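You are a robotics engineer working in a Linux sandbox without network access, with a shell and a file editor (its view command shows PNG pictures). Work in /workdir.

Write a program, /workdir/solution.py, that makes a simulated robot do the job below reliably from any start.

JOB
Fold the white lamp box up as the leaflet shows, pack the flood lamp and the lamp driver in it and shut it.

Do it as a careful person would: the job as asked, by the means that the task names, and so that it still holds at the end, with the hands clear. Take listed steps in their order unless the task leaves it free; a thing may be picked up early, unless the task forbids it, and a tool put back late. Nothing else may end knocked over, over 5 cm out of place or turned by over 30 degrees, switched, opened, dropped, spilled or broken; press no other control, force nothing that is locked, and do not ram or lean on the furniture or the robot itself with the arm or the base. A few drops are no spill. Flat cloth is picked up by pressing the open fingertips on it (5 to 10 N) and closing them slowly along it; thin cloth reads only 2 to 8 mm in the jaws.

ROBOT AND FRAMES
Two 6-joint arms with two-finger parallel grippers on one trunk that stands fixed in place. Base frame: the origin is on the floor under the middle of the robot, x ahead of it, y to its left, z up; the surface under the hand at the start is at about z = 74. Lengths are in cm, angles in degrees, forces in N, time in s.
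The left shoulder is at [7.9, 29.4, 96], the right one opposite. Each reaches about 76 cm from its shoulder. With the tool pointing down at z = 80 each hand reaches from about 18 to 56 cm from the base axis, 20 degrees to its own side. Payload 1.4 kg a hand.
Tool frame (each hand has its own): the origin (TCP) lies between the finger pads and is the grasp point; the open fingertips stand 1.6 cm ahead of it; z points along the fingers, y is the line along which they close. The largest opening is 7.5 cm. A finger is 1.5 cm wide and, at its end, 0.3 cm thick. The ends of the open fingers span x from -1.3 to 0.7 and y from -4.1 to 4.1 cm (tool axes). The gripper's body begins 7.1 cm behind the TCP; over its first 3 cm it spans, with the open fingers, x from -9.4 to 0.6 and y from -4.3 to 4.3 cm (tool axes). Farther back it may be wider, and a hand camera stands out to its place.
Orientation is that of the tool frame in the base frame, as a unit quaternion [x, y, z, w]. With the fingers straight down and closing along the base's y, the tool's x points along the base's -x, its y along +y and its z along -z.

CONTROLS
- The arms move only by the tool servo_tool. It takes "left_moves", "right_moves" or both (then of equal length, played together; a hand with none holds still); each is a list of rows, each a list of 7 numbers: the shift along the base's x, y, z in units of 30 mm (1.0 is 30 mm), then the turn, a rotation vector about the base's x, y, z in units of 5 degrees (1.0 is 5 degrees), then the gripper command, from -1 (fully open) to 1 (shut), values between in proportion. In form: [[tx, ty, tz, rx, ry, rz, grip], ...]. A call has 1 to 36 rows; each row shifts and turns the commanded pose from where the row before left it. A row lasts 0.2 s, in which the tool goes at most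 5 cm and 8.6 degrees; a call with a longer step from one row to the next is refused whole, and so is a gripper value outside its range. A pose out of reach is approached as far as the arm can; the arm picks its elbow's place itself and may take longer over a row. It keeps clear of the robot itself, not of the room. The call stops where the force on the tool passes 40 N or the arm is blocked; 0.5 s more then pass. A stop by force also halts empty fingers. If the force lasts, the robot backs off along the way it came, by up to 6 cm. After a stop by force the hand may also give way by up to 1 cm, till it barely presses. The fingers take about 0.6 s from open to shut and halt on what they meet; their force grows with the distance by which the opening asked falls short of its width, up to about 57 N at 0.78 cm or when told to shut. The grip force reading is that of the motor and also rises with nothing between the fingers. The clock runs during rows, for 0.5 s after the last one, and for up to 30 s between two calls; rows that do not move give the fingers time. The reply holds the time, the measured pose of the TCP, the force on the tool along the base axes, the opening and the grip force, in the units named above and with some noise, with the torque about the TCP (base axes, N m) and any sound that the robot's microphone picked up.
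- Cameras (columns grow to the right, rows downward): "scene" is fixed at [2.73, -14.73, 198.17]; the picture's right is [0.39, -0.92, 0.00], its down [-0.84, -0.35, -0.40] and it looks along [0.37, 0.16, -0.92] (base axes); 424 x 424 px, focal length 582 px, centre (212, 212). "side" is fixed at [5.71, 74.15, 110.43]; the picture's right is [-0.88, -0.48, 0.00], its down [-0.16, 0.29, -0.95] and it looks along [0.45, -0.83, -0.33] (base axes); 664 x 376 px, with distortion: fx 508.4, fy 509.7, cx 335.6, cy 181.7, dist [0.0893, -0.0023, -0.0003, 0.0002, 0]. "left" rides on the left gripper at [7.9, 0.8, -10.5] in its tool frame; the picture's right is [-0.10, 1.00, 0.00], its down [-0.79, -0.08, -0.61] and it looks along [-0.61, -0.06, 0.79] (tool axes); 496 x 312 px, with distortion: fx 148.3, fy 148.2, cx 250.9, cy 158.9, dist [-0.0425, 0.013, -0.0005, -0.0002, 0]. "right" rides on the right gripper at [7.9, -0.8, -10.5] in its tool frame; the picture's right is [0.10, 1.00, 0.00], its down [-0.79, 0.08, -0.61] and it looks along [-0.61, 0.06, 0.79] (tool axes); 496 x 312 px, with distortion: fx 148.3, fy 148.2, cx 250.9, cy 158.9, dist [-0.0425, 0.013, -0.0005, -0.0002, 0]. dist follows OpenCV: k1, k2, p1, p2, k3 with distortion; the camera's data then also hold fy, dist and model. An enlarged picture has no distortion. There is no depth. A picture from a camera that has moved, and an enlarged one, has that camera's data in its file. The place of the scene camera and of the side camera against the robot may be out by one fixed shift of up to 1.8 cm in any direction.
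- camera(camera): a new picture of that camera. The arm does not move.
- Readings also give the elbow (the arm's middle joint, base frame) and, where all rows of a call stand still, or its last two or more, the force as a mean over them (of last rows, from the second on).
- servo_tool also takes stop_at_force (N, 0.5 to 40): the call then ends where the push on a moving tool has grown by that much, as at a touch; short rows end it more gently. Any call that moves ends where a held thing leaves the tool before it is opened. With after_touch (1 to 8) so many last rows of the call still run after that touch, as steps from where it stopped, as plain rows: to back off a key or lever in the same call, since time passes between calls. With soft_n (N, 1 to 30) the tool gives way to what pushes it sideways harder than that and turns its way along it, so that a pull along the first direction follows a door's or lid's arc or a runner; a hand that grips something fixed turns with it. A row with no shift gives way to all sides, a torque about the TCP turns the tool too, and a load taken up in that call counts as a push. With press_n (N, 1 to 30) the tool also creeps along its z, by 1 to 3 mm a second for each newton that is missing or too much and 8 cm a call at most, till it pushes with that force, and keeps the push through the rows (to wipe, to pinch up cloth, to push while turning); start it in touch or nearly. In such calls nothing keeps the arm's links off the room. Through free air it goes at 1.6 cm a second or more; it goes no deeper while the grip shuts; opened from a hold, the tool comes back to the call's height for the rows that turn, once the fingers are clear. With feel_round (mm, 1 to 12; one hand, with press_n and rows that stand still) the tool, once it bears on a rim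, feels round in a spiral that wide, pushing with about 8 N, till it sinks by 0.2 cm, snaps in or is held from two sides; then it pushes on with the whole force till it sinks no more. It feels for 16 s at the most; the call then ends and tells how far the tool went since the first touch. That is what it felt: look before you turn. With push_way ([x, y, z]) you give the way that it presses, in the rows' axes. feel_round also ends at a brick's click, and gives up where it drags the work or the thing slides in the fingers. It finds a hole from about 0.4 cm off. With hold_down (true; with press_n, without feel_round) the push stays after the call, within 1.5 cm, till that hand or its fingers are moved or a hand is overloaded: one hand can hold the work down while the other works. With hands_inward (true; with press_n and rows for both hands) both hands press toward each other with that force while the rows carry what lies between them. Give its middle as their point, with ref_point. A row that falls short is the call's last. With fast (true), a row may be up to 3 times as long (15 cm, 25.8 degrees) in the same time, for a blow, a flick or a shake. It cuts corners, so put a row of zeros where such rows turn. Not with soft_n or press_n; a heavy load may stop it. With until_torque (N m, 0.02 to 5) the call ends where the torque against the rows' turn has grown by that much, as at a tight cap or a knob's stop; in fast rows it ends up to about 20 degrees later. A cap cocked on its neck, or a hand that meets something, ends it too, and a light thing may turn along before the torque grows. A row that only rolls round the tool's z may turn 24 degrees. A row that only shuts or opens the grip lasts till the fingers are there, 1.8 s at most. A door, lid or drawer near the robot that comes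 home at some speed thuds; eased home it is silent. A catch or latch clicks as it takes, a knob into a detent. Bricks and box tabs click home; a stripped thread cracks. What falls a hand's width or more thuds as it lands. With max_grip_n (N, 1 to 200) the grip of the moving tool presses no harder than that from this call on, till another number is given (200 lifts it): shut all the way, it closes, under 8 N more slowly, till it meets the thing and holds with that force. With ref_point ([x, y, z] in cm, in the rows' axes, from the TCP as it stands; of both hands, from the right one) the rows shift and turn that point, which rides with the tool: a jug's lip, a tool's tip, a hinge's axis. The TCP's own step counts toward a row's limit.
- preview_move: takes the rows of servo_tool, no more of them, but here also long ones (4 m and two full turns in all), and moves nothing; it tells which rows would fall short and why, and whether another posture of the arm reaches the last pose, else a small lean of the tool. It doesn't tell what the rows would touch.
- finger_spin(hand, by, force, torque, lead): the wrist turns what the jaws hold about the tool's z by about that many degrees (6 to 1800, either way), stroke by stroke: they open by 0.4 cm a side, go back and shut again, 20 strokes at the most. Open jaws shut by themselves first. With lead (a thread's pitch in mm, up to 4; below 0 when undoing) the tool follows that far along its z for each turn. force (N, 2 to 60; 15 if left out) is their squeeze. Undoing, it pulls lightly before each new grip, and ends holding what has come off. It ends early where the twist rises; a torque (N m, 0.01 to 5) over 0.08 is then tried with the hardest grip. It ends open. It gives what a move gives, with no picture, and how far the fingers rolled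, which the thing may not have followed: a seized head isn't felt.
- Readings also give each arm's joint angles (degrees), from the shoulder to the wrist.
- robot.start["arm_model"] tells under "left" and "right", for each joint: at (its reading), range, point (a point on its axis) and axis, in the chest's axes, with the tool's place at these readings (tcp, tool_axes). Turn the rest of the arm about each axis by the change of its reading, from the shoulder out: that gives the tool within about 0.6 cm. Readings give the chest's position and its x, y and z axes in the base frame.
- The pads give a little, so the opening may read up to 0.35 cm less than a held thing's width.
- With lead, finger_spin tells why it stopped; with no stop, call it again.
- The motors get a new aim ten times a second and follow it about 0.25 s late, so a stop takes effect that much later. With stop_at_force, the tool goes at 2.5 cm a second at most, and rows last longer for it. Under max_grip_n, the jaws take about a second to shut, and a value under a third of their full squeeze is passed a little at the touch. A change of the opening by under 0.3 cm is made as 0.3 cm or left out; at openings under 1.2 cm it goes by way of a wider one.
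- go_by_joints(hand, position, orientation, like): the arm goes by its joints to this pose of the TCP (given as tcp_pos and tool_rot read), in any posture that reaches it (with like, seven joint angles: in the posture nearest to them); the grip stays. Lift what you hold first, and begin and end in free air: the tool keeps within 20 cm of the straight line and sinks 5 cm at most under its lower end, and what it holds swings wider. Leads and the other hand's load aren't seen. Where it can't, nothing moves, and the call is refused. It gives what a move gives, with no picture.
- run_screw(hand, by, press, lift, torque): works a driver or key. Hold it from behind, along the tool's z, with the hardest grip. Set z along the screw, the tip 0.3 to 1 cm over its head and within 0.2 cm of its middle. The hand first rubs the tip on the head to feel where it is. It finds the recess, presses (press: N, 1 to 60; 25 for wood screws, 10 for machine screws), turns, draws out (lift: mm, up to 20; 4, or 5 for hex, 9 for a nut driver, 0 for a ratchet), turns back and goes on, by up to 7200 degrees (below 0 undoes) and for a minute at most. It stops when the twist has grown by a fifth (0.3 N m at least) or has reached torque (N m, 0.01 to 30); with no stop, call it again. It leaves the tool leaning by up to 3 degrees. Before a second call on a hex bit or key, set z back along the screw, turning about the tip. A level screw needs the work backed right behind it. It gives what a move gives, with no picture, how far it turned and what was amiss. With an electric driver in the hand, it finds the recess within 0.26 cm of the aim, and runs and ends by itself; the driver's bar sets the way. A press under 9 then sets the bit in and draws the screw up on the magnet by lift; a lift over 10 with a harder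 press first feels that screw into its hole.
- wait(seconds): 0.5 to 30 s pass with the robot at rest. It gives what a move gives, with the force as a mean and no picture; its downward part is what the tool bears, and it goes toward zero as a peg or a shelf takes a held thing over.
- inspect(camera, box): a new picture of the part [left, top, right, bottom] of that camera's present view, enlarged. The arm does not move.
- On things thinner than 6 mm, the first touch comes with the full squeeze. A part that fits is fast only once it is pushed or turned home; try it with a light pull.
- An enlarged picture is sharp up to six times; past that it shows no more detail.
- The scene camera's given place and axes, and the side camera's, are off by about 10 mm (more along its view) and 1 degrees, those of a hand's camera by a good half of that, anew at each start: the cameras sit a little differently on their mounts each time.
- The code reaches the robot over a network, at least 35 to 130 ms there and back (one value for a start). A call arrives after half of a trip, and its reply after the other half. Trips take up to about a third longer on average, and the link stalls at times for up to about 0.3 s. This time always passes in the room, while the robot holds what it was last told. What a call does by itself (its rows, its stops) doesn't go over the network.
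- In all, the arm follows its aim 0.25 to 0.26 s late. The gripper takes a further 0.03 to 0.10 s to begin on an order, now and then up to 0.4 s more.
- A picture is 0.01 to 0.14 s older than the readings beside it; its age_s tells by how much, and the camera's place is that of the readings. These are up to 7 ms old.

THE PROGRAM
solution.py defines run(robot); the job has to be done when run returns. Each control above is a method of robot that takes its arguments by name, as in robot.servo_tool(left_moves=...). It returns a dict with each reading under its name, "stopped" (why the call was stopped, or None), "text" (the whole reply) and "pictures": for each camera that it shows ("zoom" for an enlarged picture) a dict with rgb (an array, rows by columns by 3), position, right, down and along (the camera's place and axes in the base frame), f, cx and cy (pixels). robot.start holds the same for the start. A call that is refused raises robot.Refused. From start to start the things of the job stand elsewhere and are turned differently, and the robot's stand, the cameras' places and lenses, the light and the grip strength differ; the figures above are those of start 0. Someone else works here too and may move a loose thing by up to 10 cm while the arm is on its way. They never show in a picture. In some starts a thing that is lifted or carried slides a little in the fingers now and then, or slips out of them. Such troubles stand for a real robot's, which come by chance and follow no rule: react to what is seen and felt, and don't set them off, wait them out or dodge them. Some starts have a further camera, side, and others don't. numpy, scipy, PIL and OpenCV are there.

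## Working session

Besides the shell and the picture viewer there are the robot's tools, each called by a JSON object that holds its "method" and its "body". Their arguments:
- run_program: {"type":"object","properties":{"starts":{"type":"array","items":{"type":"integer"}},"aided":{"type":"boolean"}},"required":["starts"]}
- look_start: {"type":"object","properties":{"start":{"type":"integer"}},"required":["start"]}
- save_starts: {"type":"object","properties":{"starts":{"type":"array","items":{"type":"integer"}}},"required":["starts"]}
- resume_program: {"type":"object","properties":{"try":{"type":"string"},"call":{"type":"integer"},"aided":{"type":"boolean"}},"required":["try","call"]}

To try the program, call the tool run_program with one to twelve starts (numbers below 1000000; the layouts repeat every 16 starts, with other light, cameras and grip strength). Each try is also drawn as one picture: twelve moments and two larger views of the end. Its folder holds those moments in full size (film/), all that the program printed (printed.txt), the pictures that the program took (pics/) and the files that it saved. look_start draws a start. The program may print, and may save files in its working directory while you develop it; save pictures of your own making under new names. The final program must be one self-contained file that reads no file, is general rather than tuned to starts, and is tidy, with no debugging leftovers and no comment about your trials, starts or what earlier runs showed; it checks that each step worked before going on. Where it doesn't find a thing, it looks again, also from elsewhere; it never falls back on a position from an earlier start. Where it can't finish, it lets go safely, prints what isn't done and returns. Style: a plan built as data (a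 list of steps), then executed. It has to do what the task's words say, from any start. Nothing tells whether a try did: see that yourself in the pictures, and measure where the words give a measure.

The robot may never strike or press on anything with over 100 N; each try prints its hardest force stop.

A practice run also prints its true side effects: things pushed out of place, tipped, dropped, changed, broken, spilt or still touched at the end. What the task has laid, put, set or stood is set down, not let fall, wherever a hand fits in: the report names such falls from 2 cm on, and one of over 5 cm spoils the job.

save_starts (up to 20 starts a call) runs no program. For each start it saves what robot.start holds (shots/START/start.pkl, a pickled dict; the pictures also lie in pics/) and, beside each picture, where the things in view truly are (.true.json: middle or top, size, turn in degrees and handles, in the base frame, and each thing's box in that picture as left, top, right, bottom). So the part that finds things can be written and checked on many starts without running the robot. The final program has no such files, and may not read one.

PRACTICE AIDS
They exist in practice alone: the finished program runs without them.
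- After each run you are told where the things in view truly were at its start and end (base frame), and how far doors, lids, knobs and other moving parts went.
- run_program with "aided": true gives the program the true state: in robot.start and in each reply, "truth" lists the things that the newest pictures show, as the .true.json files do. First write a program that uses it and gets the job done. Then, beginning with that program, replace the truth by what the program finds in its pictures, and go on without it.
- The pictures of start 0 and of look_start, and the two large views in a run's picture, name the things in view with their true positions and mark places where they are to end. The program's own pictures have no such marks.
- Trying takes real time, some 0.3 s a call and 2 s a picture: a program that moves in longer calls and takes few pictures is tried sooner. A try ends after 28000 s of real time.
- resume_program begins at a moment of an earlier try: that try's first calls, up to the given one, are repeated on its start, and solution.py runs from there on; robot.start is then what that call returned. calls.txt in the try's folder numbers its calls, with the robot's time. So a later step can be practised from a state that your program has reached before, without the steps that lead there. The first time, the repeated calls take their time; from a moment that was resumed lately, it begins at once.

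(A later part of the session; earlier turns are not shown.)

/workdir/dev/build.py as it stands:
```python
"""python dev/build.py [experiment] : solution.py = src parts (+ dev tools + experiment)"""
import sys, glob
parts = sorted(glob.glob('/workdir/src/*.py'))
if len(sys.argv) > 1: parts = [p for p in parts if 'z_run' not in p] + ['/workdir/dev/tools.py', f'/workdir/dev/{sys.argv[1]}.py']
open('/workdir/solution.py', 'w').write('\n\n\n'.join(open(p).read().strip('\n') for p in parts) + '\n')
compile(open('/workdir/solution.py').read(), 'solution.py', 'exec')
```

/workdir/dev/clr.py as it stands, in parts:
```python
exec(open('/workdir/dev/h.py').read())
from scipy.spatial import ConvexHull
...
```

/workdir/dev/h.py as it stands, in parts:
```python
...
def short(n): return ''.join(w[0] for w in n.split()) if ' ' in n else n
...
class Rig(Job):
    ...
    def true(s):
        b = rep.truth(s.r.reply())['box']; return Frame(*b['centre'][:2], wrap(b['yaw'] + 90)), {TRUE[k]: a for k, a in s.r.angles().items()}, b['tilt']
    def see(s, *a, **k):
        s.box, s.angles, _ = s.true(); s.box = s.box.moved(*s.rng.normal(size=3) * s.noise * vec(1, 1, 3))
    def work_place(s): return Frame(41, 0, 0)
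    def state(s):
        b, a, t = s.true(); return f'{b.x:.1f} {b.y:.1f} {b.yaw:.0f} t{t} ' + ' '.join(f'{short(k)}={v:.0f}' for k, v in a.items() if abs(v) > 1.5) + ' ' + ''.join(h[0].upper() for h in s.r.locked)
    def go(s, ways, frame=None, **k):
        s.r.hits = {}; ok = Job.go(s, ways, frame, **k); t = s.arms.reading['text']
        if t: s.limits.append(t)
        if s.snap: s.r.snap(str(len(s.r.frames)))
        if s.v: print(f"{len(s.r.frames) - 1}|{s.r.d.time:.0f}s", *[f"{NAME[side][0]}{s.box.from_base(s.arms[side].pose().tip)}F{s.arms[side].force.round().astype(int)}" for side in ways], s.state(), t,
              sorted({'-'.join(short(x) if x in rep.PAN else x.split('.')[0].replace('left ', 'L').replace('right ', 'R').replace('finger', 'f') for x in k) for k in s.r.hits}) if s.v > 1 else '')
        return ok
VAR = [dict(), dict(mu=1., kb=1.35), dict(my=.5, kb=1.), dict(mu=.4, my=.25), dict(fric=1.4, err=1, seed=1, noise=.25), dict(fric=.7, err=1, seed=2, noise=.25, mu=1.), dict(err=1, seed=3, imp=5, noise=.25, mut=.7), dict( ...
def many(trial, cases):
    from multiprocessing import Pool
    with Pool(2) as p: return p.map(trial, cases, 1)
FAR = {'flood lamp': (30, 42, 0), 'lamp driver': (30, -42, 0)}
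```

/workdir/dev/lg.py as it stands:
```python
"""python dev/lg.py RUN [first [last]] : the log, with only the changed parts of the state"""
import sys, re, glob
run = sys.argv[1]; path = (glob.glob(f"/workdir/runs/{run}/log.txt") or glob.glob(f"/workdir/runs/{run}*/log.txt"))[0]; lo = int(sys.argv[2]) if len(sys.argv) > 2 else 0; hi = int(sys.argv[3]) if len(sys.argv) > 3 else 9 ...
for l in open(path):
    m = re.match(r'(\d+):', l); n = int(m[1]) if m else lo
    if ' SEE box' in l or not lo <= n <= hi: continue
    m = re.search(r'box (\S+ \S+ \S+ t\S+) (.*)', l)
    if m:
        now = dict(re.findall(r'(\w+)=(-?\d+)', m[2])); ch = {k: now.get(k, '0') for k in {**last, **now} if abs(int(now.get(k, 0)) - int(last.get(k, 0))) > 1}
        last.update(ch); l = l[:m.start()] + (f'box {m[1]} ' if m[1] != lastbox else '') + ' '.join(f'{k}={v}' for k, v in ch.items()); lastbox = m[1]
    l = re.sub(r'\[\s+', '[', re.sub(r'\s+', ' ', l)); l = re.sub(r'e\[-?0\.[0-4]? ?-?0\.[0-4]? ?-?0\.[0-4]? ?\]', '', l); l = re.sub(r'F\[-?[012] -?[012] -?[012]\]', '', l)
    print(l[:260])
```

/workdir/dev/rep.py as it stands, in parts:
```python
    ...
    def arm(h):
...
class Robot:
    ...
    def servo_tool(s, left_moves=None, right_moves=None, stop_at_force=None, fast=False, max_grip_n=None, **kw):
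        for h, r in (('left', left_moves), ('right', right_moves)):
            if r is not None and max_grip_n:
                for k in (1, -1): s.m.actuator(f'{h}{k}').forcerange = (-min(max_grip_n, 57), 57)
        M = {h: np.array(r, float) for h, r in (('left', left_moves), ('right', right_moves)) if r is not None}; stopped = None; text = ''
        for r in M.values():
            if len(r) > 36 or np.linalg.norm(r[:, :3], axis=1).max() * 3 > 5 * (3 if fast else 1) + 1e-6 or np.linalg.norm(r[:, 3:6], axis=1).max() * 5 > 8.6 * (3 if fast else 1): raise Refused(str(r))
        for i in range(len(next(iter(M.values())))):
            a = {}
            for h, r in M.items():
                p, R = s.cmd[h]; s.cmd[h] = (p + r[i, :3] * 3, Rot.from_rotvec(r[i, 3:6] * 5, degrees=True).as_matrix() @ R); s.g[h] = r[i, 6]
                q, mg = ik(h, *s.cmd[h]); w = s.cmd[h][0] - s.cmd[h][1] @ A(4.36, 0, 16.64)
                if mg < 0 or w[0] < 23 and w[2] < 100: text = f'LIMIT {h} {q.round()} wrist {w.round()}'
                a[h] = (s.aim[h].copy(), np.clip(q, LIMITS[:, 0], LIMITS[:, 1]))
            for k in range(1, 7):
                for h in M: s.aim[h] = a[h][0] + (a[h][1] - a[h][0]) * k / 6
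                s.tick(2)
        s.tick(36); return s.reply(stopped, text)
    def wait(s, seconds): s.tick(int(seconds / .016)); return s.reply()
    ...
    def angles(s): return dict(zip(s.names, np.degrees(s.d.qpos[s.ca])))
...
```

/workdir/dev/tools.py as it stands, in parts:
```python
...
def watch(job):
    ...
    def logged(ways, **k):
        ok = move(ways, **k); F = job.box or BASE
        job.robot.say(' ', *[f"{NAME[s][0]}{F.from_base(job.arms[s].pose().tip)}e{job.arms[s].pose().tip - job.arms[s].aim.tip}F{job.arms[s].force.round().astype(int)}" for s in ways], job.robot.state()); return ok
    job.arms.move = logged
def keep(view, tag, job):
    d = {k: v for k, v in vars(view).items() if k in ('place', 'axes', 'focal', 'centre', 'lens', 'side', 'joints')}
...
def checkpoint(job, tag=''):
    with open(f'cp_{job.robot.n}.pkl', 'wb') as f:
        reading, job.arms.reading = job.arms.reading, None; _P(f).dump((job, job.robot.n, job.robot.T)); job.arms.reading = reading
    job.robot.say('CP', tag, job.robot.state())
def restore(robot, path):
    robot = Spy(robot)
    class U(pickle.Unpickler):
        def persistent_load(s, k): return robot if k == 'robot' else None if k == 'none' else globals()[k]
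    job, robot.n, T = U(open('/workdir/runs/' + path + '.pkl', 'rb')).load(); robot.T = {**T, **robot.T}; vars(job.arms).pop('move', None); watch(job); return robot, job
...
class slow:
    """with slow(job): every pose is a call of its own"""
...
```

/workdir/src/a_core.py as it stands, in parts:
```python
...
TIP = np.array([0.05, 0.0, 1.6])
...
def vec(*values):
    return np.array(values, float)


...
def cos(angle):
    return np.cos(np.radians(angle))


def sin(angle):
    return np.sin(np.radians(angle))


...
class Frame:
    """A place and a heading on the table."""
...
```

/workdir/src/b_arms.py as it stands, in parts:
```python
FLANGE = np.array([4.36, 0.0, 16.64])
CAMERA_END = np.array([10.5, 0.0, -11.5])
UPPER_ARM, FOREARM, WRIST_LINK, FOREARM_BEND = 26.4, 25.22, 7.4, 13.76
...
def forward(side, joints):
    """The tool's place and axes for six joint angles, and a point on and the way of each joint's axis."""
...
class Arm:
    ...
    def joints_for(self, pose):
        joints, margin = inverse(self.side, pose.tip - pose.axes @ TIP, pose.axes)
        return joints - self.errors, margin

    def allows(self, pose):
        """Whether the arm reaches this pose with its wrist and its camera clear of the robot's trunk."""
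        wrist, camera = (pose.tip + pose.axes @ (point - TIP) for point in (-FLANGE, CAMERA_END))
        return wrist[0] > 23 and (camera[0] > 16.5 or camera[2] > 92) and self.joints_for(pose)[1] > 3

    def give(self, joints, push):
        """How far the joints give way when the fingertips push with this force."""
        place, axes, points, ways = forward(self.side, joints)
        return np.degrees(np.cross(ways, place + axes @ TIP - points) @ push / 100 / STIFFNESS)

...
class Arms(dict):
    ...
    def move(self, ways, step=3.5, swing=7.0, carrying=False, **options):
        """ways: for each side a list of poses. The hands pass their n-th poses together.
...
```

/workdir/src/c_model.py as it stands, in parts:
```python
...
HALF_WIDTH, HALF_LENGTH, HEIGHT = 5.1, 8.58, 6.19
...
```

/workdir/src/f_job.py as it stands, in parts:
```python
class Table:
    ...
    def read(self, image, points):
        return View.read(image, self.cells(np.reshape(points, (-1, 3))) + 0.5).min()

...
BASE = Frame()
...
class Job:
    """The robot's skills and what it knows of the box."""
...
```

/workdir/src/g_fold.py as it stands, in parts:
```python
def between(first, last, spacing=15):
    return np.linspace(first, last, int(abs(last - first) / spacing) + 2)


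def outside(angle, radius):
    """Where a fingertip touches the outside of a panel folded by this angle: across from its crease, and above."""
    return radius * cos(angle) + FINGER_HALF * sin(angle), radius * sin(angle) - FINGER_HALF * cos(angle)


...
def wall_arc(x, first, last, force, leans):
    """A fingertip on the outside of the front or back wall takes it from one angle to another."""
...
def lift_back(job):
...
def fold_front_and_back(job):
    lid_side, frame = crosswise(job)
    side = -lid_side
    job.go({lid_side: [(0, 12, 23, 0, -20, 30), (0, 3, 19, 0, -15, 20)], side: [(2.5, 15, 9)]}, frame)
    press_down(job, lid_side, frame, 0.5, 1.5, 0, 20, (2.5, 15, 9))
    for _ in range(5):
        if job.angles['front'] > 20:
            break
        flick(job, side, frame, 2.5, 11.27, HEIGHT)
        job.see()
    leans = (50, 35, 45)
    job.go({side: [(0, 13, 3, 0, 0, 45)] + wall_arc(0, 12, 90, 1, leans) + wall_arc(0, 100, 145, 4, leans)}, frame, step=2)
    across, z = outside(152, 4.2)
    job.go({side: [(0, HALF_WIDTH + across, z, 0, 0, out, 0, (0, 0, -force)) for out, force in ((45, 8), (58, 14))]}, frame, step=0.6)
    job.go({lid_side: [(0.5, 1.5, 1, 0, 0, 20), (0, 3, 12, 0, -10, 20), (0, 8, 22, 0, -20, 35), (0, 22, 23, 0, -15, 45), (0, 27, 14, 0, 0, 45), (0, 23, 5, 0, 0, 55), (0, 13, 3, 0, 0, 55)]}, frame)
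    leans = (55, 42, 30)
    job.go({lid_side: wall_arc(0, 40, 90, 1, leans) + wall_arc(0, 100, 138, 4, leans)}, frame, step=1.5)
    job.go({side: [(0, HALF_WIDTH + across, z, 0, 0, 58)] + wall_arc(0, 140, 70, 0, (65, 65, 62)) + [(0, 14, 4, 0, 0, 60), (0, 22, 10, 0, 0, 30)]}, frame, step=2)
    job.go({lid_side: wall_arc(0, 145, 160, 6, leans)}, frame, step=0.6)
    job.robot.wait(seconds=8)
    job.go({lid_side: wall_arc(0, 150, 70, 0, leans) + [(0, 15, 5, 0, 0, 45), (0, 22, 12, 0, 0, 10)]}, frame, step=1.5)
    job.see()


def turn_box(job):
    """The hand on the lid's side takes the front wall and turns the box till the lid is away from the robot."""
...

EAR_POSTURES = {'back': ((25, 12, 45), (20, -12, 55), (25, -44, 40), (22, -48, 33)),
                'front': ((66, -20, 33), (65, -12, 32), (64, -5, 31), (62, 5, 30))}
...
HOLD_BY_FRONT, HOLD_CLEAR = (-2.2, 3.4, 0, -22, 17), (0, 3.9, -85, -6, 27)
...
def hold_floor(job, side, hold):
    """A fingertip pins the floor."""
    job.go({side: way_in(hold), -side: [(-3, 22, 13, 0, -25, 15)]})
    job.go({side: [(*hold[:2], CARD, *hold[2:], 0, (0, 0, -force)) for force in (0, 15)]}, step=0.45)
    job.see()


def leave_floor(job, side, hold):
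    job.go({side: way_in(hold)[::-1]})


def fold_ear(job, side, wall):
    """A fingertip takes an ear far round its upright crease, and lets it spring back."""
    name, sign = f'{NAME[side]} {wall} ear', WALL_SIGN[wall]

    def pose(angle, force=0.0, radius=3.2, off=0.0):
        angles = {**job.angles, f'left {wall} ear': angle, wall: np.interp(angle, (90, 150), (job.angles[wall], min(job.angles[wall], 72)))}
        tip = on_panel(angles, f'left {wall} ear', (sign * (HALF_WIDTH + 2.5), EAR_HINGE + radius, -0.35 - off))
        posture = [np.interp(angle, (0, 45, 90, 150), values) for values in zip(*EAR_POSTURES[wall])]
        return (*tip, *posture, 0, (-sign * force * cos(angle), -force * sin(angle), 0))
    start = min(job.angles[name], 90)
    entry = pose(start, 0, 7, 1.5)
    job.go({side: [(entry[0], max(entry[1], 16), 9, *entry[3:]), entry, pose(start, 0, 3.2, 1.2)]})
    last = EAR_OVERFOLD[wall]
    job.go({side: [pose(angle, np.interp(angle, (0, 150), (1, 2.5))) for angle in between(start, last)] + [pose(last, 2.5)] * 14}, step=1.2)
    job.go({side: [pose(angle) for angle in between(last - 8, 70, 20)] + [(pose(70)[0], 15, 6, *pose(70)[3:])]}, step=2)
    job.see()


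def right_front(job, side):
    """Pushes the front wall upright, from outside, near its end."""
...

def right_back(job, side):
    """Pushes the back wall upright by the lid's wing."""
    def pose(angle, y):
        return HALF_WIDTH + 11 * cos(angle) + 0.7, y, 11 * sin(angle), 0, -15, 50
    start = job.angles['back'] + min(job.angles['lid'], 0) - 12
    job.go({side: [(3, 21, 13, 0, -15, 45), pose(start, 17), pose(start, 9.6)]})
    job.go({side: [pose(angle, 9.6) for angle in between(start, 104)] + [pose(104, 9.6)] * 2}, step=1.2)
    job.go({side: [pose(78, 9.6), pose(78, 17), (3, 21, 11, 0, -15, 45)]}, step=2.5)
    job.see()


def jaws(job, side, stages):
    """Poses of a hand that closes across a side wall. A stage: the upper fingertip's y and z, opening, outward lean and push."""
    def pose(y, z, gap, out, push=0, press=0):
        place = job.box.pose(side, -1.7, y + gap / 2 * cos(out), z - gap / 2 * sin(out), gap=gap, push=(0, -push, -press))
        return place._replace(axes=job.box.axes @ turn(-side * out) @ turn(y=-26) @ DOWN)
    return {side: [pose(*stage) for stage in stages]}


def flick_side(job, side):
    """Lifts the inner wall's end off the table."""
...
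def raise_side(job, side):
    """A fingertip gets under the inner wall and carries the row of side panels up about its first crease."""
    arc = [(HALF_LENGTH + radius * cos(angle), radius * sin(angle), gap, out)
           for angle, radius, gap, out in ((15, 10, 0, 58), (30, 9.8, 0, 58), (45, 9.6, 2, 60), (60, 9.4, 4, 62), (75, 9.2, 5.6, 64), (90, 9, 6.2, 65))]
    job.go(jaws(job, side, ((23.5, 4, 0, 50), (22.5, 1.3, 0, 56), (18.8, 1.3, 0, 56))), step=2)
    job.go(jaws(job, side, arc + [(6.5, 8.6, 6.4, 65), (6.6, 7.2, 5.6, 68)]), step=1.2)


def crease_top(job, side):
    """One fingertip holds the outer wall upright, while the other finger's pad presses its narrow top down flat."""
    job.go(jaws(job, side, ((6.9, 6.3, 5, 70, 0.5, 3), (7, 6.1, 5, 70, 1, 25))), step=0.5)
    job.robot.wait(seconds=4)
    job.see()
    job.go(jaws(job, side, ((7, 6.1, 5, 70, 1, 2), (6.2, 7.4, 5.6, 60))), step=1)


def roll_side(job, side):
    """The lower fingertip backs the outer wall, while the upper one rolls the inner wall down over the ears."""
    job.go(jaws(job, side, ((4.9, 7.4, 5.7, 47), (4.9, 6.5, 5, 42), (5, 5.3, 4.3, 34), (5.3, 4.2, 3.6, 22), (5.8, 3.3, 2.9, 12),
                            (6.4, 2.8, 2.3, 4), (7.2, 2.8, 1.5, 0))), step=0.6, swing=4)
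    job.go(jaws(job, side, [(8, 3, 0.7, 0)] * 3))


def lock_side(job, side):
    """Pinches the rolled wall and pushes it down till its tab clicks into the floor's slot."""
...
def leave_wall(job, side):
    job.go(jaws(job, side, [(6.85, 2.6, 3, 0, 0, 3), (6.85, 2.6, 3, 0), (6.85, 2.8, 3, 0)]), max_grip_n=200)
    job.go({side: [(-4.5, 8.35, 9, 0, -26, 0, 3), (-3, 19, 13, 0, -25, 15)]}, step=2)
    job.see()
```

View /workdir/pics/m.png

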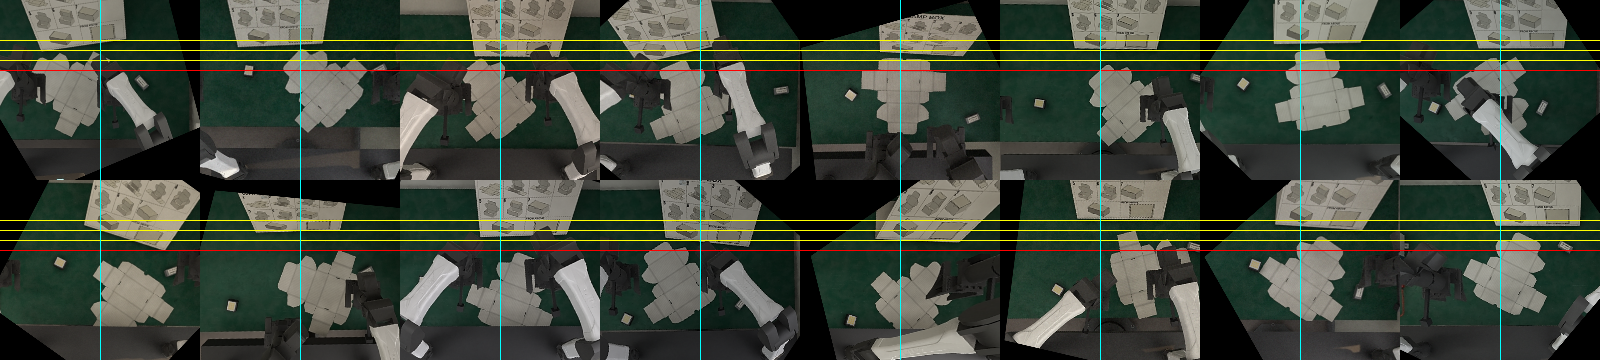

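```bash
cd /workdir && python - <<'EOF'
import re
def sub(path, a, b):
    s=open(path).read(); assert s.count(a)==1,(path,a,s.count(a)); open(path,'w').write(s.replace(a,b))
sub('src/b_arms.py','CAMERA_END = np.array([10.5, 0.0, -11.5])','CAMERA_END = np.array([8.8, 0.0, -12.7])')
sub('src/b_arms.py','''        """Whether the arm reaches this pose with its wrist and its camera clear of the robot's trunk."""
        wrist, camera = (pose.tip + pose.axes @ (point - TIP) for point in (-FLANGE, CAMERA_END))
        return wrist[0] > 23 and (camera[0] > 16.5 or camera[2] > 92) and self.joints_for(pose)[1] > 3
''','''        """Whether the arm reaches this pose with its wrist and its camera clear of the trunk and of its own upper arm."""
        joints, margin = self.joints_for(pose)
        place, axes, points, _ = forward(self.side, joints + self.give(joints, pose.push))
        camera, upper_arm = place + axes @ CAMERA_END, np.linspace(points[0], points[2], 8)
        return margin > 4 and points[4, 0] > 22.5 and (camera[0] > 18.5 or camera[2] > 89.5) \\
            and np.linalg.norm(upper_arm - camera, axis=1).min() > 8
''')
sub('src/g_fold.py',"'back': ((25, 12, 45),","'back': ((25, 7, 47),")
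sub('src/g_fold.py','''        posture = [np.interp(angle''','''        low = max(2.7 - tip[2], 0)
        tip += vec(sign * cos(angles[wall]) / sin(angles[wall]), 0, 1) * low
        posture = [np.interp(angle''')
sub('src/g_fold.py',"[(entry[0], max(entry[1], 16), 9, *entry[3:]), entry,","[(entry[0], max(entry[1], 16), 8, entry[3], min(entry[4], -3), entry[5]), entry,")
s=open('src/g_fold.py').read(); a=s.index('def right_back'); b=s.index('def jaws')
s=s[:a]+'''def right_back(job, side):
    """Pushes the back wall upright, from outside, reaching in under the lid's wing."""
    def pose(angle, y, force=0.0):
        across, z = outside(angle, 3.6)
        return HALF_WIDTH + across + 0.3, y, z + (y - 7) * 0.3, 0, 4, 67, 0, (-force, 0, 0)
    start = job.angles['back'] - 22
    job.go({side: [(3, 21, 11, 0, -15, 45), pose(start, 16), pose(start, 12), pose(start, 7)]})
    job.go({side: [pose(angle, 7, 1.5) for angle in between(start, 104)] + [pose(104, 7, 1.5)] * 8}, step=1)
    job.go({side: [pose(66, 7), pose(66, 12), pose(66, 16), (3, 22, 10, 0, -10, 40)]}, step=2.5)
    job.see()


'''+s[b:]
s=s.replace("((15, 10, 0, 58), (30, 9.8, 0, 58), (45, 9.6, 2, 60), (60, 9.4, 4, 62), (75, 9.2, 5.6, 64), (90, 9, 6.2, 65))","((14, 9.6, 0, 58), (28, 8.6, 0, 58), (45, 8.2, 1.5, 60), (60, 8.1, 3.5, 62), (75, 8.2, 5.2, 64), (90, 8.5, 6.2, 65))")
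open('src/g_fold.py','w').write(s)
sub('src/f_job.py','Frame(41, 0, 0)','Frame(40.5, 0, 0)')
sub('dev/h.py',"Frame(41, 0, 0)","Frame(40.5, 0, 0)")
sub('dev/rep.py',"if mg < 0 or w[0] < 23 and w[2] < 100: text = f'LIMIT {h} {q.round()} wrist {w.round()}'","c = s.cmd[h][0] + s.cmd[h][1] @ A(8.8, 0, -12.7)\n                if mg < 4 or w[0] < 22.5 and w[2] < 100 or c[0] < 18.5 and c[2] < 89: text = f'LIMIT {h} {q.round()} wrist {w.round()} cam {c.round()}'")
EOF
cat > /tmp/r7.py <<'EOF'
exec(open('/workdir/dev/h.py').read())
A={'front':90,'back':87,'lid':1,'left front ear':-13,'right front ear':-13,'left back ear':-11,'right back ear':-11}
L,R=1,-1
def trial(P,v=0):
    g=Rig(v,yaw=0,x=40.5,y=0,snap=0,angles=A,**{**P,**FAR}); g.r.VIEW=dict(az=200,el=25,at=(0,0,6),half=22); g.v=0; g.go({1:[(32,22,12)],-1:[(32,22,12)]},BASE); out=[]
    def S(*k): out.append(' '.join(f'{short(n)}={g.true()[1][n]:.0f}' for n in k)+' |')
    hold_floor(g,R,HOLD_BY_FRONT); fold_ear(g,L,'back'); fold_ear(g,L,'front'); leave_floor(g,R,HOLD_BY_FRONT); g.go({R: [(-3, 21, 16, 0, -25, 25)]})
    hold_floor(g,L,HOLD_BY_FRONT); fold_ear(g,R,'back'); fold_ear(g,R,'front'); leave_floor(g,L,HOLD_BY_FRONT); S('front','back','left front ear','left back ear','right front ear','right back ear')
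    g.v=v; hold_floor(g,L,HOLD_CLEAR); right_front(g,R); right_back(g,R); S('front','back','right wing'); flick_side(g,R)
    raise_side(g,R); S('back','right outer','right inner'); crease_top(g,R); roll_side(g,R); lock_side(g,R); S('right outer','right top','right inner')
    leave_floor(g, L, HOLD_CLEAR); g.go({L: [(-3, 21, 16, 0, -25, 25), (-2.5, 24, 7)]})
    flick_side(g, L); raise_side(g, L); S('left outer','left inner'); crease_top(g, L); roll_side(g, L);  lock_side(g, L); leave_wall(g, R); leave_wall(g, L)
    return g if v else (*out,g.state(),round(g.r.d.time),g.limits and [t for t in g.limits if 'LIM' in t][:2])
if len(sys.argv)>1:
    for r in many(trial,VAR): print(*r)
else: g=trial({},2)
EOF
time python /tmp/r7.py all
```

```text
front=69 back=44 lfe=97 lbe=95 rfe=97 rbe=83 | front=90 back=85 rw=-0 | back=84 ro=90 ri=62 | ro=90 rt=80 ri=101 | lo=90 li=60 | 37.0 9.6 -4 t29 front=79 back=80 lid=-2 lfe=90 lbe=90 lo=91 lt=34 li=146 lw=12 rfe=90 rbe=83 ro=46 rt=44 ri=64  174 []
front=69 back=44 lfe=98 lbe=95 rfe=97 rbe=84 | front=90 back=85 rw=-0 | back=84 ro=90 ri=62 | ro=90 rt=80 ri=101 | lo=90 li=59 | 37.6 9.6 -4 t26 front=80 back=81 lfe=90 lbe=90 lo=90 lt=35 li=144 lw=14 rfe=90 rbe=83 ro=47 rt=44 ri=64  174 []
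front=70 back=53 lfe=96 lbe=95 rfe=96 rbe=85 | front=90 back=86 rw=-0 | back=85 ro=90 ri=51 | ro=90 rt=95 ri=85 | lo=90 li=48 | 40.1 -0.4 0 t0 front=87 back=85 lfe=89 lbe=89 lo=89 lt=92 li=88 lw=11 rfe=89 rbe=89 ro=89 rt=91 ri=89 LR 174 []
front=69 back=37 lfe=99 lbe=95 rfe=98 rbe=82 | front=90 back=83 rw=-0 | back=80 ro=90 ri=69 | ro=90 rt=69 ri=111 | lo=90 li=67 | 40.3 -0.3 -0 t0 front=84 back=83 lfe=89 lbe=89 lo=89 lt=80 li=99 rfe=90 rbe=82 ro=50 rt=41 ri=72 L 174 []
front=69 back=43 lfe=92 lbe=97 rfe=99 rbe=85 | front=90 back=85 rw=-0 | back=84 ro=76 ri=87 | ro=90 rt=54 ri=125 | lo=90 li=61 | 38.1 9.6 -4 t26 front=80 back=82 lfe=91 lbe=90 lo=91 lt=33 li=147 rfe=90 rbe=84 ro=46 rt=27 ri=82  174 ['LIMIT left [ 38.  36. 123.  22. 101.  33.] wrist [31. 11. 89.] cam [18. 12. 84.]']
front=69 back=33 lfe=91 lbe=96 rfe=97 rbe=81 | front=90 back=85 rw=-0 | back=82 ro=90 ri=65 | ro=89 rt=76 ri=104 | lo=90 li=50 | 37.8 9.1 -2 t28 front=80 back=81 lfe=90 lbe=90 lo=91 lt=32 li=147 rfe=90 rbe=81 ro=47 rt=41 ri=67 L 174 ['LIMIT left [ 12.  58. 148. -58.  55.  55.] wrist [29. 25. 79.] cam [18. 16. 77.]', 'LIMIT left [ 39.  37. 122.  23. 102.  36.] wrist [31. 10. 89.] cam [18. 12. 84.]']
front=69 back=35 lfe=95 lbe=92 rfe=96 rbe=81 | front=90 back=86 rw=-0 | back=82 ro=90 ri=71 | ro=90 rt=53 ri=127 | lo=91 li=45 | 37.3 8.8 -7 t25 front=79 back=81 lfe=90 lbe=90 lo=90 lt=33 li=147 lw=89 rfe=90 rbe=81 ro=45 rt=29 ri=73  174 ['LIMIT right [ 11.  58. 148. -58.  53.  53.] wrist [ 29. -26.  79.] cam [ 18. -17.  78.]', 'LIMIT right [ 38.  36. 123.  23. 102.  35.] wrist [ 31. -10.  89.] cam [ 18. -12.  84.]']
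front=69 back=41 lfe=83 lbe=96 rfe=84 rbe=82 | front=90 back=85 rw=-1 | back=82 ro=90 ri=61 | ro=90 rt=68 ri=112 | lo=90 li=61 | 38.3 9.5 -4 t21 front=80 back=81 lfe=90 lbe=90 lo=90 lt=37 li=143 lw=13 rfe=84 rbe=81 ro=46 rt=40 ri=70  174 []
real	1m55.855s
user	3m39.149s
sys	0m0.174s
```

```bash
cd /workdir && cat > /tmp/r8.py <<'EOF'
exec(open('/workdir/dev/h.py').read())
A={'front':90,'back':85,'lid':1,'left front ear':95,'right front ear':95,'left back ear':95,'right back ear':83}
L,R=1,-1
def tab(g,name='right'):
    a = g.true()[1]; o, t, i = (a[f'{name} {k}'] for k in ('outer', 'top', 'inner')); d = lambda a: vec(cos(a), sin(a))
    p = vec(8.584, .1) + 6.183 * d(o) + .492 * d(o + t) + 6.237 * d(o + t + i); return f'{o:.0f}/{t:.0f}/{i:.0f} ({p[0]:.2f},{p[1]:.2f}) b{a["back"]:.0f} |'
def trial(P,v=0):
    g=Rig(v,yaw=0,x=40.5,y=0,snap=0,angles=A,**{**P,**FAR}); g.r.VIEW=dict(az=180,el=8,at=(0,-8,4),half=9); g.v=0; g.go({1:[(32,22,12)],-1:[(32,22,12)]},BASE); out=[]
    hold_floor(g,L,HOLD_CLEAR); flick_side(g,R); g.v=v
    for step in (raise_side,crease_top,roll_side,lock_side): step(g,R); out.append(tab(g))
    return (*out,g.r.locked,g.limits and [t for t in g.limits if 'LIM' in t][:1])
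if len(sys.argv)>1:
    for r in many(trial,VAR): print(*r)
else: print(trial({},2))
EOF
time python /tmp/r8.py all; python /tmp/r8.py
```

```text
90/8/60 (2.64,9.02) b77 | 81/40/51 (3.13,7.54) b77 | 90/58/120 (7.98,0.31) b77 | 90/61/119 (8.15,0.28) b80 | set() []
90/8/60 (2.65,9.03) b77 | 81/40/51 (3.11,7.55) b77 | 90/58/120 (7.98,0.31) b78 | 90/61/119 (8.15,0.28) b80 | set() []
90/12/49 (2.98,9.80) b78 | 82/46/42 (3.00,7.70) b78 | 90/68/112 (8.05,0.24) b79 | 90/68/112 (8.14,0.23) b81 | set() []
90/9/67 (2.41,8.30) b74 | 84/37/52 (2.85,7.49) b74 | 90/53/124 (7.89,0.35) b74 | 90/58/122 (8.16,0.31) b77 | set() []
90/7/51 (3.16,10.05) b77 | 82/41/49 (3.02,7.53) b77 | 90/59/119 (7.99,0.30) b77 | 90/61/119 (8.15,0.28) b80 | set() []
90/8/63 (2.54,8.72) b77 | 78/40/53 (3.43,7.48) b77 | 90/58/120 (7.99,0.31) b78 | 90/61/119 (8.16,0.28) b80 | set() []
90/11/62 (2.48,8.60) b77 | 77/36/58 (3.60,7.48) b79 | 90/58/121 (8.08,0.31) b80 | 90/58/122 (8.16,0.31) b81 | set() []
90/7/58 (2.79,9.35) b77 | 88/38/51 (2.26,7.04) b77 | 90/56/123 (8.15,0.32) b78 | 90/55/125 (8.15,0.33) b80 | set() []
-1|19s r[ -1.8 -18.8   1.3]F[0 0 0] 40.5 0.0 0 t0 front=88 back=79 lfe=93 lbe=93 rfe=93 rbe=81 ri=35   ['box-Lf-1', 'box-Lf1']
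-1|22s r[-1.6 -7.8  5.1]F[-2 -4  3] 40.5 0.0 0 t0 front=88 back=77 lfe=93 lbe=93 rfe=93 rbe=90 ro=90 rt=8 ri=60   ['Rf-1-row', 'Rf1-riw', 'box-Lf-1', 'box-Lf1']
-1|25s r[-1.7 -8.   3.6]F[ 2  1 25] 40.5 0.0 0 t0 front=88 back=78 lfe=93 lbe=93 rfe=93 rbe=89 ro=87 rt=71 ri=43   ['Rf-1-row', 'Rf1-riw', 'Rf1-rwt', 'box-Lf-1', 'box-Lf1']
-1|30s r[-1.6 -7.8  4.9]F[0 0 0] 40.5 0.0 0 t0 front=88 back=77 lfe=93 lbe=93 rfe=93 rbe=87 ro=81 rt=40 ri=51   ['Rf-1-row', 'Rf1-riw', 'Rf1-rwt', 'box-Lf-1', 'box-Lf1']
-1|35s r[-1.6 -7.9  3. ]F[0 0 1] 40.5 0.0 0 t0 front=88 back=77 lfe=93 lbe=93 rfe=91 rbe=90 ro=90 rt=58 ri=109   ['Rf-1-row', 'Rf1-riw', 'box-Lf-1', 'box-Lf1']
-1|36s r[-1.6 -8.3  3. ]F[ 1  2 -1] 40.5 0.0 0 t0 front=88 back=77 lfe=93 lbe=93 rfe=89 rbe=90 ro=90 rt=58 ri=120   ['Rf-1-row', 'Rf1-riw', 'box-Lf-1', 'box-Lf1']
-1|37s r[-1.6 -8.3  3. ]F[0 0 0] 40.5 0.0 0 t0 front=88 back=78 lfe=93 lbe=93 rfe=90 rbe=90 ro=90 rt=57 ri=123   ['Rf-1-row', 'Rf1-riw', 'box-Lf-1', 'box-Lf1']
-1|39s r[-1.6 -8.3  3. ]F[ 2  1 15] 40.5 0.0 0 t0 front=88 back=78 lfe=93 lbe=93 rfe=89 rbe=90 ro=90 rt=59 ri=121   ['Rf-1-row', 'Rf1-riw', 'box-Lf-1', 'box-Lf1']
-1|40s r[-1.6 -8.3  2.9]F[ 3  2 18] 40.5 0.0 0 t0 front=88 back=79 lfe=93 lbe=93 rfe=89 rbe=90 ro=90 rt=60 ri=120   ['Rf-1-row', 'Rf1-riw', 'box-Lf-1', 'box-Lf1']
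-1|41s r[-1.7 -8.3  2.7]F[ 4  2 21] 40.5 0.0 0 t0 front=88 back=79 lfe=93 lbe=93 rfe=89 rbe=90 ro=90 rt=62 ri=118   ['Rf-1-row', 'Rf1-riw', 'box-Lf-1', 'box-Lf1']
-1|45s r[-1.7 -8.3  2.4]F[2 3 4] 40.5 0.0 0 t0 front=88 back=80 lfe=93 lbe=93 rfe=89 rbe=90 ro=90 rt=61 ri=119   ['Rf-1-row', 'Rf1-riw', 'box-Lf-1', 'box-Lf1']
('90/8/60 (2.64,9.02) b77 |', '81/40/51 (3.13,7.54) b77 |', '90/58/120 (7.98,0.31) b77 |', '90/61/119 (8.15,0.28) b80 |', set(), [])
real	0m29.968s
user	0m57.288s
sys	0m0.171s
```

```bash
cd /workdir && python dev/lg.py 035_start0 52 68 | cut -c1-200;  python dev/lg.py 035_start14 54 63 | cut -c1-200
```

```text
52:88s r[-8. -0.1 8.8] box 35.8 -2.7 88 t0 back=43 tuck=4
53:90s l[3.1 0.2 18.8] r[-15.4 -2.4 9.2] 
54:92s l[1.6 -0.2 0.9] r[-15.4 -2.4 9.2] 
55:94s l[1.8 -0.3 -0.2]F[1 -1 18] 
56:95s r[-12.6 -2.7 1.1] 
57:98s r[-11. -2.8 -0.3]e[0.4 0.6 -0.3]F[-2 -11 3] 
58:101s r[-6.6 -2.9 5.7]e[0.4 -0.3 0.8] front=76
59:102s r[-13.9 -2.5 4.6] front=36
60:106s r[-3. 0.4 1.6]e[-0.4 -1.1 -1. ]F[-2 -6 4] front=138
61:108s r[-2.9 0.5 1.1]e[-0.5 -1.4 -1.2]F[-1 -7 16] front=147 lfe=-16 rfe=-16
62:113s l[13.1 0.5 2.8]e[-0.5 0.1 -0.2] box 35.8 -2.6 88 t0 front=153 lfe=-28 rfe=-28
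63:116s l[2.4 0. 2.7] back=134
64:120s r[-21.6 -0.1 10.1] box 35.8 -2.2 89 t0 back=138 front=91 lfe=-13 rfe=-13
65:121s l[2.1 0.1 2.1]e[-0.1 0.9 0.3]F[-2 7 10] back=146 lbe=-7 rbe=-7
67:135s l[21.9 0. 11.7] box 35.8 -2.6 89 t0 back=90 front=82 lbe=-11 rbe=-11
67:135s CP walls 
68:139s l[-5. 3.2 7.9] r[-21.5 3.8 16. ] 
54:91s l[-6.6 2.6 5.6]e[0.1 0.3 0.7]F[-1 3 3] box 34.8 3.0 -91 t0 front=80 back=44 tuck=4
55:93s l[-14. 2.6 4.8] front=38
56:97s l[-3. -0.5 1.8]e[-0.4 1.1 -0.9]F[-2 5 4] front=139 lfe=-2 rfe=-2
57:98s l[-2.9 -0.6 1.1]e[-0.6 1.3 -1.2]F[1 6 15] front=148 lfe=-19 rfe=-19
58:103s r[13.1 -0.7 3. ]e[-0.7 -0.1 0. ] front=155 lfe=-33 rfe=-33
59:106s r[2.4 -0.1 2.7]F[-2 -2 3] back=131 lfe=-37 rfe=-37
60:110s l[-21.5 -0.3 10. ]e[-0.3 -0.5 -0. ] box 34.8 2.8 -92 t0 front=92 back=134 lfe=-17 rfe=-17
61:112s r[1.6 -0.1 2.1]F[-3 -4 7] box 34.9 3.1 -93 t0 back=144 lbe=-5 rbe=-5
63:125s r[21.9 -0.1 11.8] box 35.2 3.9 -96 t0 back=86 lbe=0 rbe=0
63:125s CP walls 
```

```bash
cd /workdir && cat > dev/sub.py <<'EOF'
def sub(path, a, b):
    s=open(path).read(); assert s.count(a)==1,(path,a,s.count(a)); open(path,'w').write(s.replace(a,b))
def cut(path, a, b, new):
    s=open(path).read(); i=s.index(a); j=s.index(b,i+1) if b else len(s); open(path,'w').write(s[:i]+new+s[j:])
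EOF
python - <<'EOF'
exec(open('/workdir/dev/sub.py').read())
sub('src/g_fold.py','''    job.go({lid_side: wall_arc(0, 145, 160, 6, leans)}, frame, step=0.6)
    job.robot.wait(seconds=8)
''','''    job.go({lid_side: [(0, HALF_WIDTH + across, z, 0, 0, 30, 0, (0, -1, -force)) for force in (6, 15)]}, frame, step=0.6)
    job.robot.wait(seconds=10)
''')
EOF
cat > dev/e27.py <<'EOF'
Job.see = true_see
def run(robot):
    robot, g = restore(robot, '035_start0/cp_37'); g.see(); L, R = 1, -1
    lift_back(g); fold_front_and_back(g); checkpoint(g, 'walls'); turn_box(g); checkpoint(g, 'turned')
    hold_floor(g, R, HOLD_BY_FRONT); fold_ear(g, L, 'back'); fold_ear(g, L, 'front'); leave_floor(g, R, HOLD_BY_FRONT); g.go({R: [(-3, 21, 16, 0, -25, 25)]})
    hold_floor(g, L, HOLD_BY_FRONT); fold_ear(g, R, 'back'); fold_ear(g, R, 'front'); leave_floor(g, L, HOLD_BY_FRONT); checkpoint(g, 'ears')
    hold_floor(g, L, HOLD_CLEAR); right_front(g, R); right_back(g, R); checkpoint(g, 'righted'); flick_side(g, R)
    raise_side(g, R); crease_top(g, R); roll_side(g, R); tab(robot); lock_side(g, R); tab(robot)
    leave_floor(g, L, HOLD_CLEAR); g.go({L: [(-3, 21, 16, 0, -25, 25), (-2.5, 24, 7)]}); checkpoint(g, 'right')
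    flick_side(g, L); raise_side(g, L); crease_top(g, L); roll_side(g, L); tab(robot, 'left'); lock_side(g, L); tab(robot, 'left'); leave_wall(g, R); leave_wall(g, L)
    robot.wait(seconds=5); tab(robot); tab(robot, 'left'); checkpoint(g, 'sides')
EOF
python dev/build.py e27
```

```text
(no output)
```

{"method": "resume_program", "body": {"try": "035_start0", "call": 37, "aided": true}}

```text
start 0: the program ran to its end; ended at 340 s after 102 calls; force stops 0; side effects: none; picture: runs/038_start0/film.png
truly, at the start (base frame, cm): white lamp box middle [44.1, 5.0, 74.1], turned -27.0 degrees; flood lamp middle [42.2, 34.8, 75.2], turned 115.0 degrees; white lamp box inside top [44.3, 5.4, 74.2], turned -27.0 degrees; lamp driver middle [49.5, -24.1, 74.9], turned 42.0 degrees; white lamp box left back ear middle [38.3, 16.9, 74.1], turned to 0.0 degrees (shut 90.0, open 0.0); white lamp box left lid wing middle [42.5, 24.2, 74.1], turned to 0.0 degrees (shut 90.0, open 0.0); white lamp box left inner wall middle [27.8, 13.2, 74.1], turned to -0.0 degrees (shut 90.0, open 0.0); white lamp box left wall top middle [30.7, 11.8, 74.1], turned to -0.0 degrees (shut 90.0, open 0.0); white lamp box left outer wall middle [33.7, 10.3, 74.1], turned to -0.0 degrees (shut 90.0, open 0.0); white lamp box front wall middle [40.4, -2.3, 74.1], turned to 0.0 degrees (shut 90.0, open 0.0); white lamp box left front ear middle [31.1, 2.6, 74.1], turned to -0.0 degrees (shut 90.0, open 0.0); white lamp box back wall middle [47.8, 12.4, 74.1], turned to -0.0 degrees (shut 90.0, open 0.0); white lamp box lid middle [51.4, 19.6, 74.1], turned to -0.0 degrees (shut 90.0, open 0.0); white lamp box right front ear middle [50.0, -6.9, 74.1], turned to -0.0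 degrees (shut 90.0, open 0.0); white lamp box tuck flap middle [54.9, 26.5, 74.1], turned to -0.0 degrees (shut 90.0, open 0.0); white lamp box right outer wall middle [54.6, -0.2, 74.1], turned to -0.0 degrees (shut 90.0, open 0.0)
truly, at the end (base frame, cm): white lamp box middle [40.4, -0.3, 74.1], turned -89.0 degrees; flood lamp middle [38.7, 35.0, 75.2], turned -179.0 degrees; white lamp box inside top [40.8, -0.3, 74.2], turned -89.0 degrees; lamp driver middle [40.1, -33.0, 74.9], turned 0.0 degrees; white lamp box right inner wall middle [40.7, -14.7, 77.4], turned to 92.4 degrees (shut 90.0, open 0.0); white lamp box left wall top middle [40.1, 14.7, 74.2], turned to 21.7 degrees (shut 90.0, open 0.0); white lamp box right wall top middle [40.7, -15.3, 74.4], turned to 11.2 degrees (shut 90.0, open 0.0); white lamp box left front ear middle [37.3, 8.1, 77.1], turned to 88.3 degrees (shut 90.0, open 0.0); white lamp box right front ear middle [37.6, -8.8, 77.1], turned to 86.5 degrees (shut 90.0, open 0.0); white lamp box left inner wall middle [40.1, 11.9, 74.4], turned to 156.1 degrees (shut 90.0, open 0.0); white lamp box right lid wing middle [50.1, -10.1, 84.5], turned to 0.3 degrees (shut 90.0, open 0.0); white lamp box left outer wall middle [40.2, 11.4, 74.1], turned to -0.0 degrees (shut 90.0, open 0.0); white lamp box left lid wing middle [49.7, 10.0, 84.5], turned to -0.2 degrees (shut 90.0, open 0.0); white lamp box right outer wall middle [40.7, -12.0, 74.2], turned to 2.6 degrees (shut 90.0, open 0.0); white lamp box left back ear middle [45.7, 10.3, 77.1], turned to 19.6 degrees (shut 90.0, open 0.0); white lamp box right back ear middle [44.8, -8.8, 77.7], turned to 82.6 degrees (shut 90.0, open 0.0)
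truly, parts that move: white lamp box left back ear turns from 90 (shut) to 0 (open) degrees: 0 at the start, -36.3 to 28 on the way, 19.6 at the end; white lamp box left lid wing turns from 90 (shut) to 0 (open) degrees: 0 at the start, -0.3 to 0.3 on the way, -0.2 at the end; white lamp box left inner wall turns from 90 (shut) to 0 (open) degrees: -0 at the start, -0.1 to 156.1 on the way, 156.1 at the end; white lamp box left wall top turns from 90 (shut) to 0 (open) degrees: -0 at the start, -0.1 to 24.4 on the way, 21.7 at the end; white lamp box left outer wall turns from 90 (shut) to 0 (open) degrees: -0 at the start, -0.1 to 1.4 on the way, -0 at the end; white lamp box front wall turns from 90 (shut) to 0 (open) degrees: 0 at the start, 0 to 153.3 on the way, 87.9 at the end; white lamp box left front ear turns from 90 (shut) to 0 (open) degrees: -0 at the start, -27.6 to 157.8 on the way, 88.3 at the end; white lamp box back wall turns from 90 (shut) to 0 (open) degrees: -0 at the start, -0 to 155.1 on the way, 67.3 at the end
```

```bash
cd /workdir; python dev/lg.py 038_start0 63 | cut -c1-200
```

```text
63:116s l[2.2 0. 2.7] box 35.9 -2.7 88 t0 front=153 back=135 tuck=4 lfe=-28 rfe=-28
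64:120s r[-21.6 -0.2 10.1] box 35.9 -2.4 88 t0 front=91 back=138 lfe=-12 rfe=-12
65:122s l[2.2 0.1 1.8]e[-0.1 0.8 -0.4]F[0 0 16] back=147 lbe=-8 rbe=-8
67:137s l[21.8 -0. 11.6] box 35.9 -2.6 88 t0 front=73 back=93 lbe=-17 rbe=-17
67:137s CP walls 
68:141s l[-5. 3.2 7.9] r[-21.7 3.6 16. ] 
69:144s l[-5.5 2.8 4.1]F[-2 1 3] box 36.0 -3.0 87 t0 front=90 back=90
70:150s l[5.4 0.8 8.8] box 40.6 0.1 2 t0 
71:153s l[18.7 2.1 12.9] 
71:153s CP turned 
72:156s r[-2.5 -3.3 1. ] l[-2.9 21.9 13. ] front=87
73:158s r[-2.6 -3.7 -0.1]F[-1 1 16] 
74:160s l[6.9 11.1 1.6]e[-0.7 0.2 -1.1] 
75:168s l[5.7 5.6 4.3]e[1.4 0.1 1.3] back=74 lbe=28
76:170s l[2.2 15. 5.6] lbe=21
77:173s l[-7.3 11.1 2.9] 
78:179s l[-4.9 5.8 3.3]e[-1.1 -0.1 0.1] front=70 lfe=158
79:182s l[-2.4 15.1 5.7] front=73 lfe=88
80:183s r[-3.7 -4. 13. ] 
81:185s r[-3.1 -21.3 15.8] 
82:189s l[-2.4 3.4 0.9] r[-2.6 -22.1 13.1] 
83:191s l[-2.7 3.8 -0.1]e[-0.5 0.4 -0.3]F[-1 -1 19] 
84:194s r[7.7 -11. 1.8]e[-0.6 -0. -0.9]F[3 0 -1] rbe=-14
85:201s r[5.7 -5.5 4.4]e[1.3 0.1 1.4] back=55 rbe=147
86:204s r[3.3 -15. 5.9] back=68 rbe=83
87:206s r[-8. -11.1 2.9] front=75 rfe=-10
88:212s r[-5.2 -5.6 3.5]e[-1.3 0.3 0.3] front=66 rfe=154
89:215s r[-3.1 -15. 5.8] front=73 rfe=86
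90:216s l[-3.6 4.1 13.1] 
90:216s CP ears 
91:220s l[-0.3 4.1 0.9]e[-0.3 0.5 -0.1] r[-2.7 -22.1 13.2] 
92:222s l[-0.2 4.3 -0.1]F[0 0 17] 
93:226s r[-7.9 -6.5 2.8] 
94:228s r[-5.8 -6.7 3.5] front=92
95:231s r[-6.5 -19.8 12.2] 
96:234s r[7.6 -6.8 1.4]e[-0.5 0.1 -1. ]F[3 -1 0] 
97:238s r[5.3 -6.9 3.1]e[0.5 0.1 -0.5]F[5 0 -2] back=92 lid=-9
98:240s r[3.1 -21.6 10.2]e[0.1 0.5 0.2] back=86 lid=-2
98:240s CP righted 
99:243s r[-2.2 -22.5 1.3] 
100:246s r[-2.2 -21. -0.3]e[0.3 0.6 -0.3]F[-2 -10 4] 
101:248s r[-2.4 -16.2 5.1] box 40.6 0.2 2 t0 rt=9 ri=74
102:250s r[-2.6 -23.9 4.9] rt=0 ri=35
103:253s r[-1.7 -18.7 1.5] 
104:257s r[-1.6 -7.6 5. ] front=90 rfe=90 rt=7 ri=153
105:260s r[-2.3 -8.1 2.1]e[-0.6 -0.2 -1.6]F[0 2 25] front=92 rfe=87 rt=24 ri=156
107:266s r[-1.3 -7.4 5.6]e[0.4 0.2 0.7] front=90 rt=14 ri=136
108:270s r[-1.6 -7.8 3. ] front=87 rt=11 ri=92 ro=2
109:271s r[-1.9 -8.6 2.8] 
109:271s tab 13.57 6.41 1.8 11.3 92.5 
110:273s r[-1.8 -8.4 2.8] rfe=91
111:275s r[-2. -8.4 2.2]e[-0.3 -0. -0.8]F[3 1 11] front=92
112:276s r[-2.3 -8.6 2. ]e[-0.5 -0.2 -1. ]F[3 1 16] 
113:277s r[-2.3 -8.6 1.9]e[-0.6 -0.2 -1.1]F[2 0 22] 
115:282s r[-1.7 -8.3 2.3]F[-1 0 10] 
115:282s tab 13.58 6.42 1.8 11.2 92.5 
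116:284s l[-0.2 5.2 13. ] tuck=-5
117:288s l[-2.6 24.1 6.9] 
117:288s CP right 
118:289s l[-2.5 22.7 1.1] 
119:292s l[-2.3 21.1 -0.3]e[0.2 -0.5 -0.3]F[-1 11 7] box 40.6 0.1 2 t0 
120:295s l[-2.3 17.2 5.5]e[0.2 0.7 0.7]F[-1 4 5] box 40.5 -0.2 2 t0 lt=5 li=63
121:297s l[-2.6 24. 4.7] lt=0 li=28
122:299s l[-2.3 18.9 1.1]e[-0.6 0.1 -0.2] 
123:303s l[-1.6 7.8 4.6] back=66 lbe=6 lt=8 li=155
124:305s l[-2.6 8.3 1.9]e[-0.9 0.4 -1.9]F[1 -2 24] lbe=19 lt=24
126:312s l[-1.4 7.6 5.5]e[0.3 0. 0.6] lt=22
127:316s l[-1.6 7.9 2.8] 
128:317s l[-1.9 8.7 2.7] 
128:317s tab 8.99 0.52 -0.0 21.8 156.0 
129:318s l[-1.9 8.4 2.7] lfe=90
130:320s l[-2.3 8.5 2.4]e[-0.6 0.2 -0.6]F[0 -1 16] 
131:322s l[-2.5 8.7 2. ]e[-0.8 0.3 -1. ]F[2 -1 18] 
132:323s l[-2.7 8.7 1.3]e[-1. 0.3 -1.7]F[3 -2 18] 
134:327s l[-2.2 8.5 1.7]e[-0.5 0.1 -0.9]F[1 -2 5] 
134:327s tab 8.99 0.52 0.1 21.7 156.1 
135:329s r[-1.7 -8.7 2.5] box 40.4 -0.3 1 t0 rfe=87
136:331s r[-2.9 -19.2 13. ] lid=0
137:332s l[-1.9 8.7 2.4] front=88 lfe=88
138:335s l[-2.8 19.2 12.9] 
139:340s tab 13.50 6.49 2.6 11.2 92.4 
139:340s tab 8.99 0.52 -0.0 21.7 156.1 
139:340s CP sides 
```

```bash
cd /workdir && python - <<'EOF'
exec(open('/workdir/dev/sub.py').read())
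sub('dev/tools.py',"        ok = move(ways, **k); F = job.box or BASE\n","""        ok = move(ways, **k); F = job.box or BASE
        with open('joints.pkl', 'ab') as f:
            for s in ways: a = job.arms[s]; pickle.dump((job.robot.n, s, a.wanted, a.lead, a.joints, a.aim.push, a.force, ok, a.gap), f)
""")
EOF
cat > dev/e28.py <<'EOF'
Job.see = true_see
def run(robot):
    robot, g = restore(robot, '038_start0/cp_98'); g.see(); L, R = 1, -1
    flick_side(g, R)
    with slow(g): raise_side(g, R)
EOF
python dev/build.py e28
```

```text
(no output)
```

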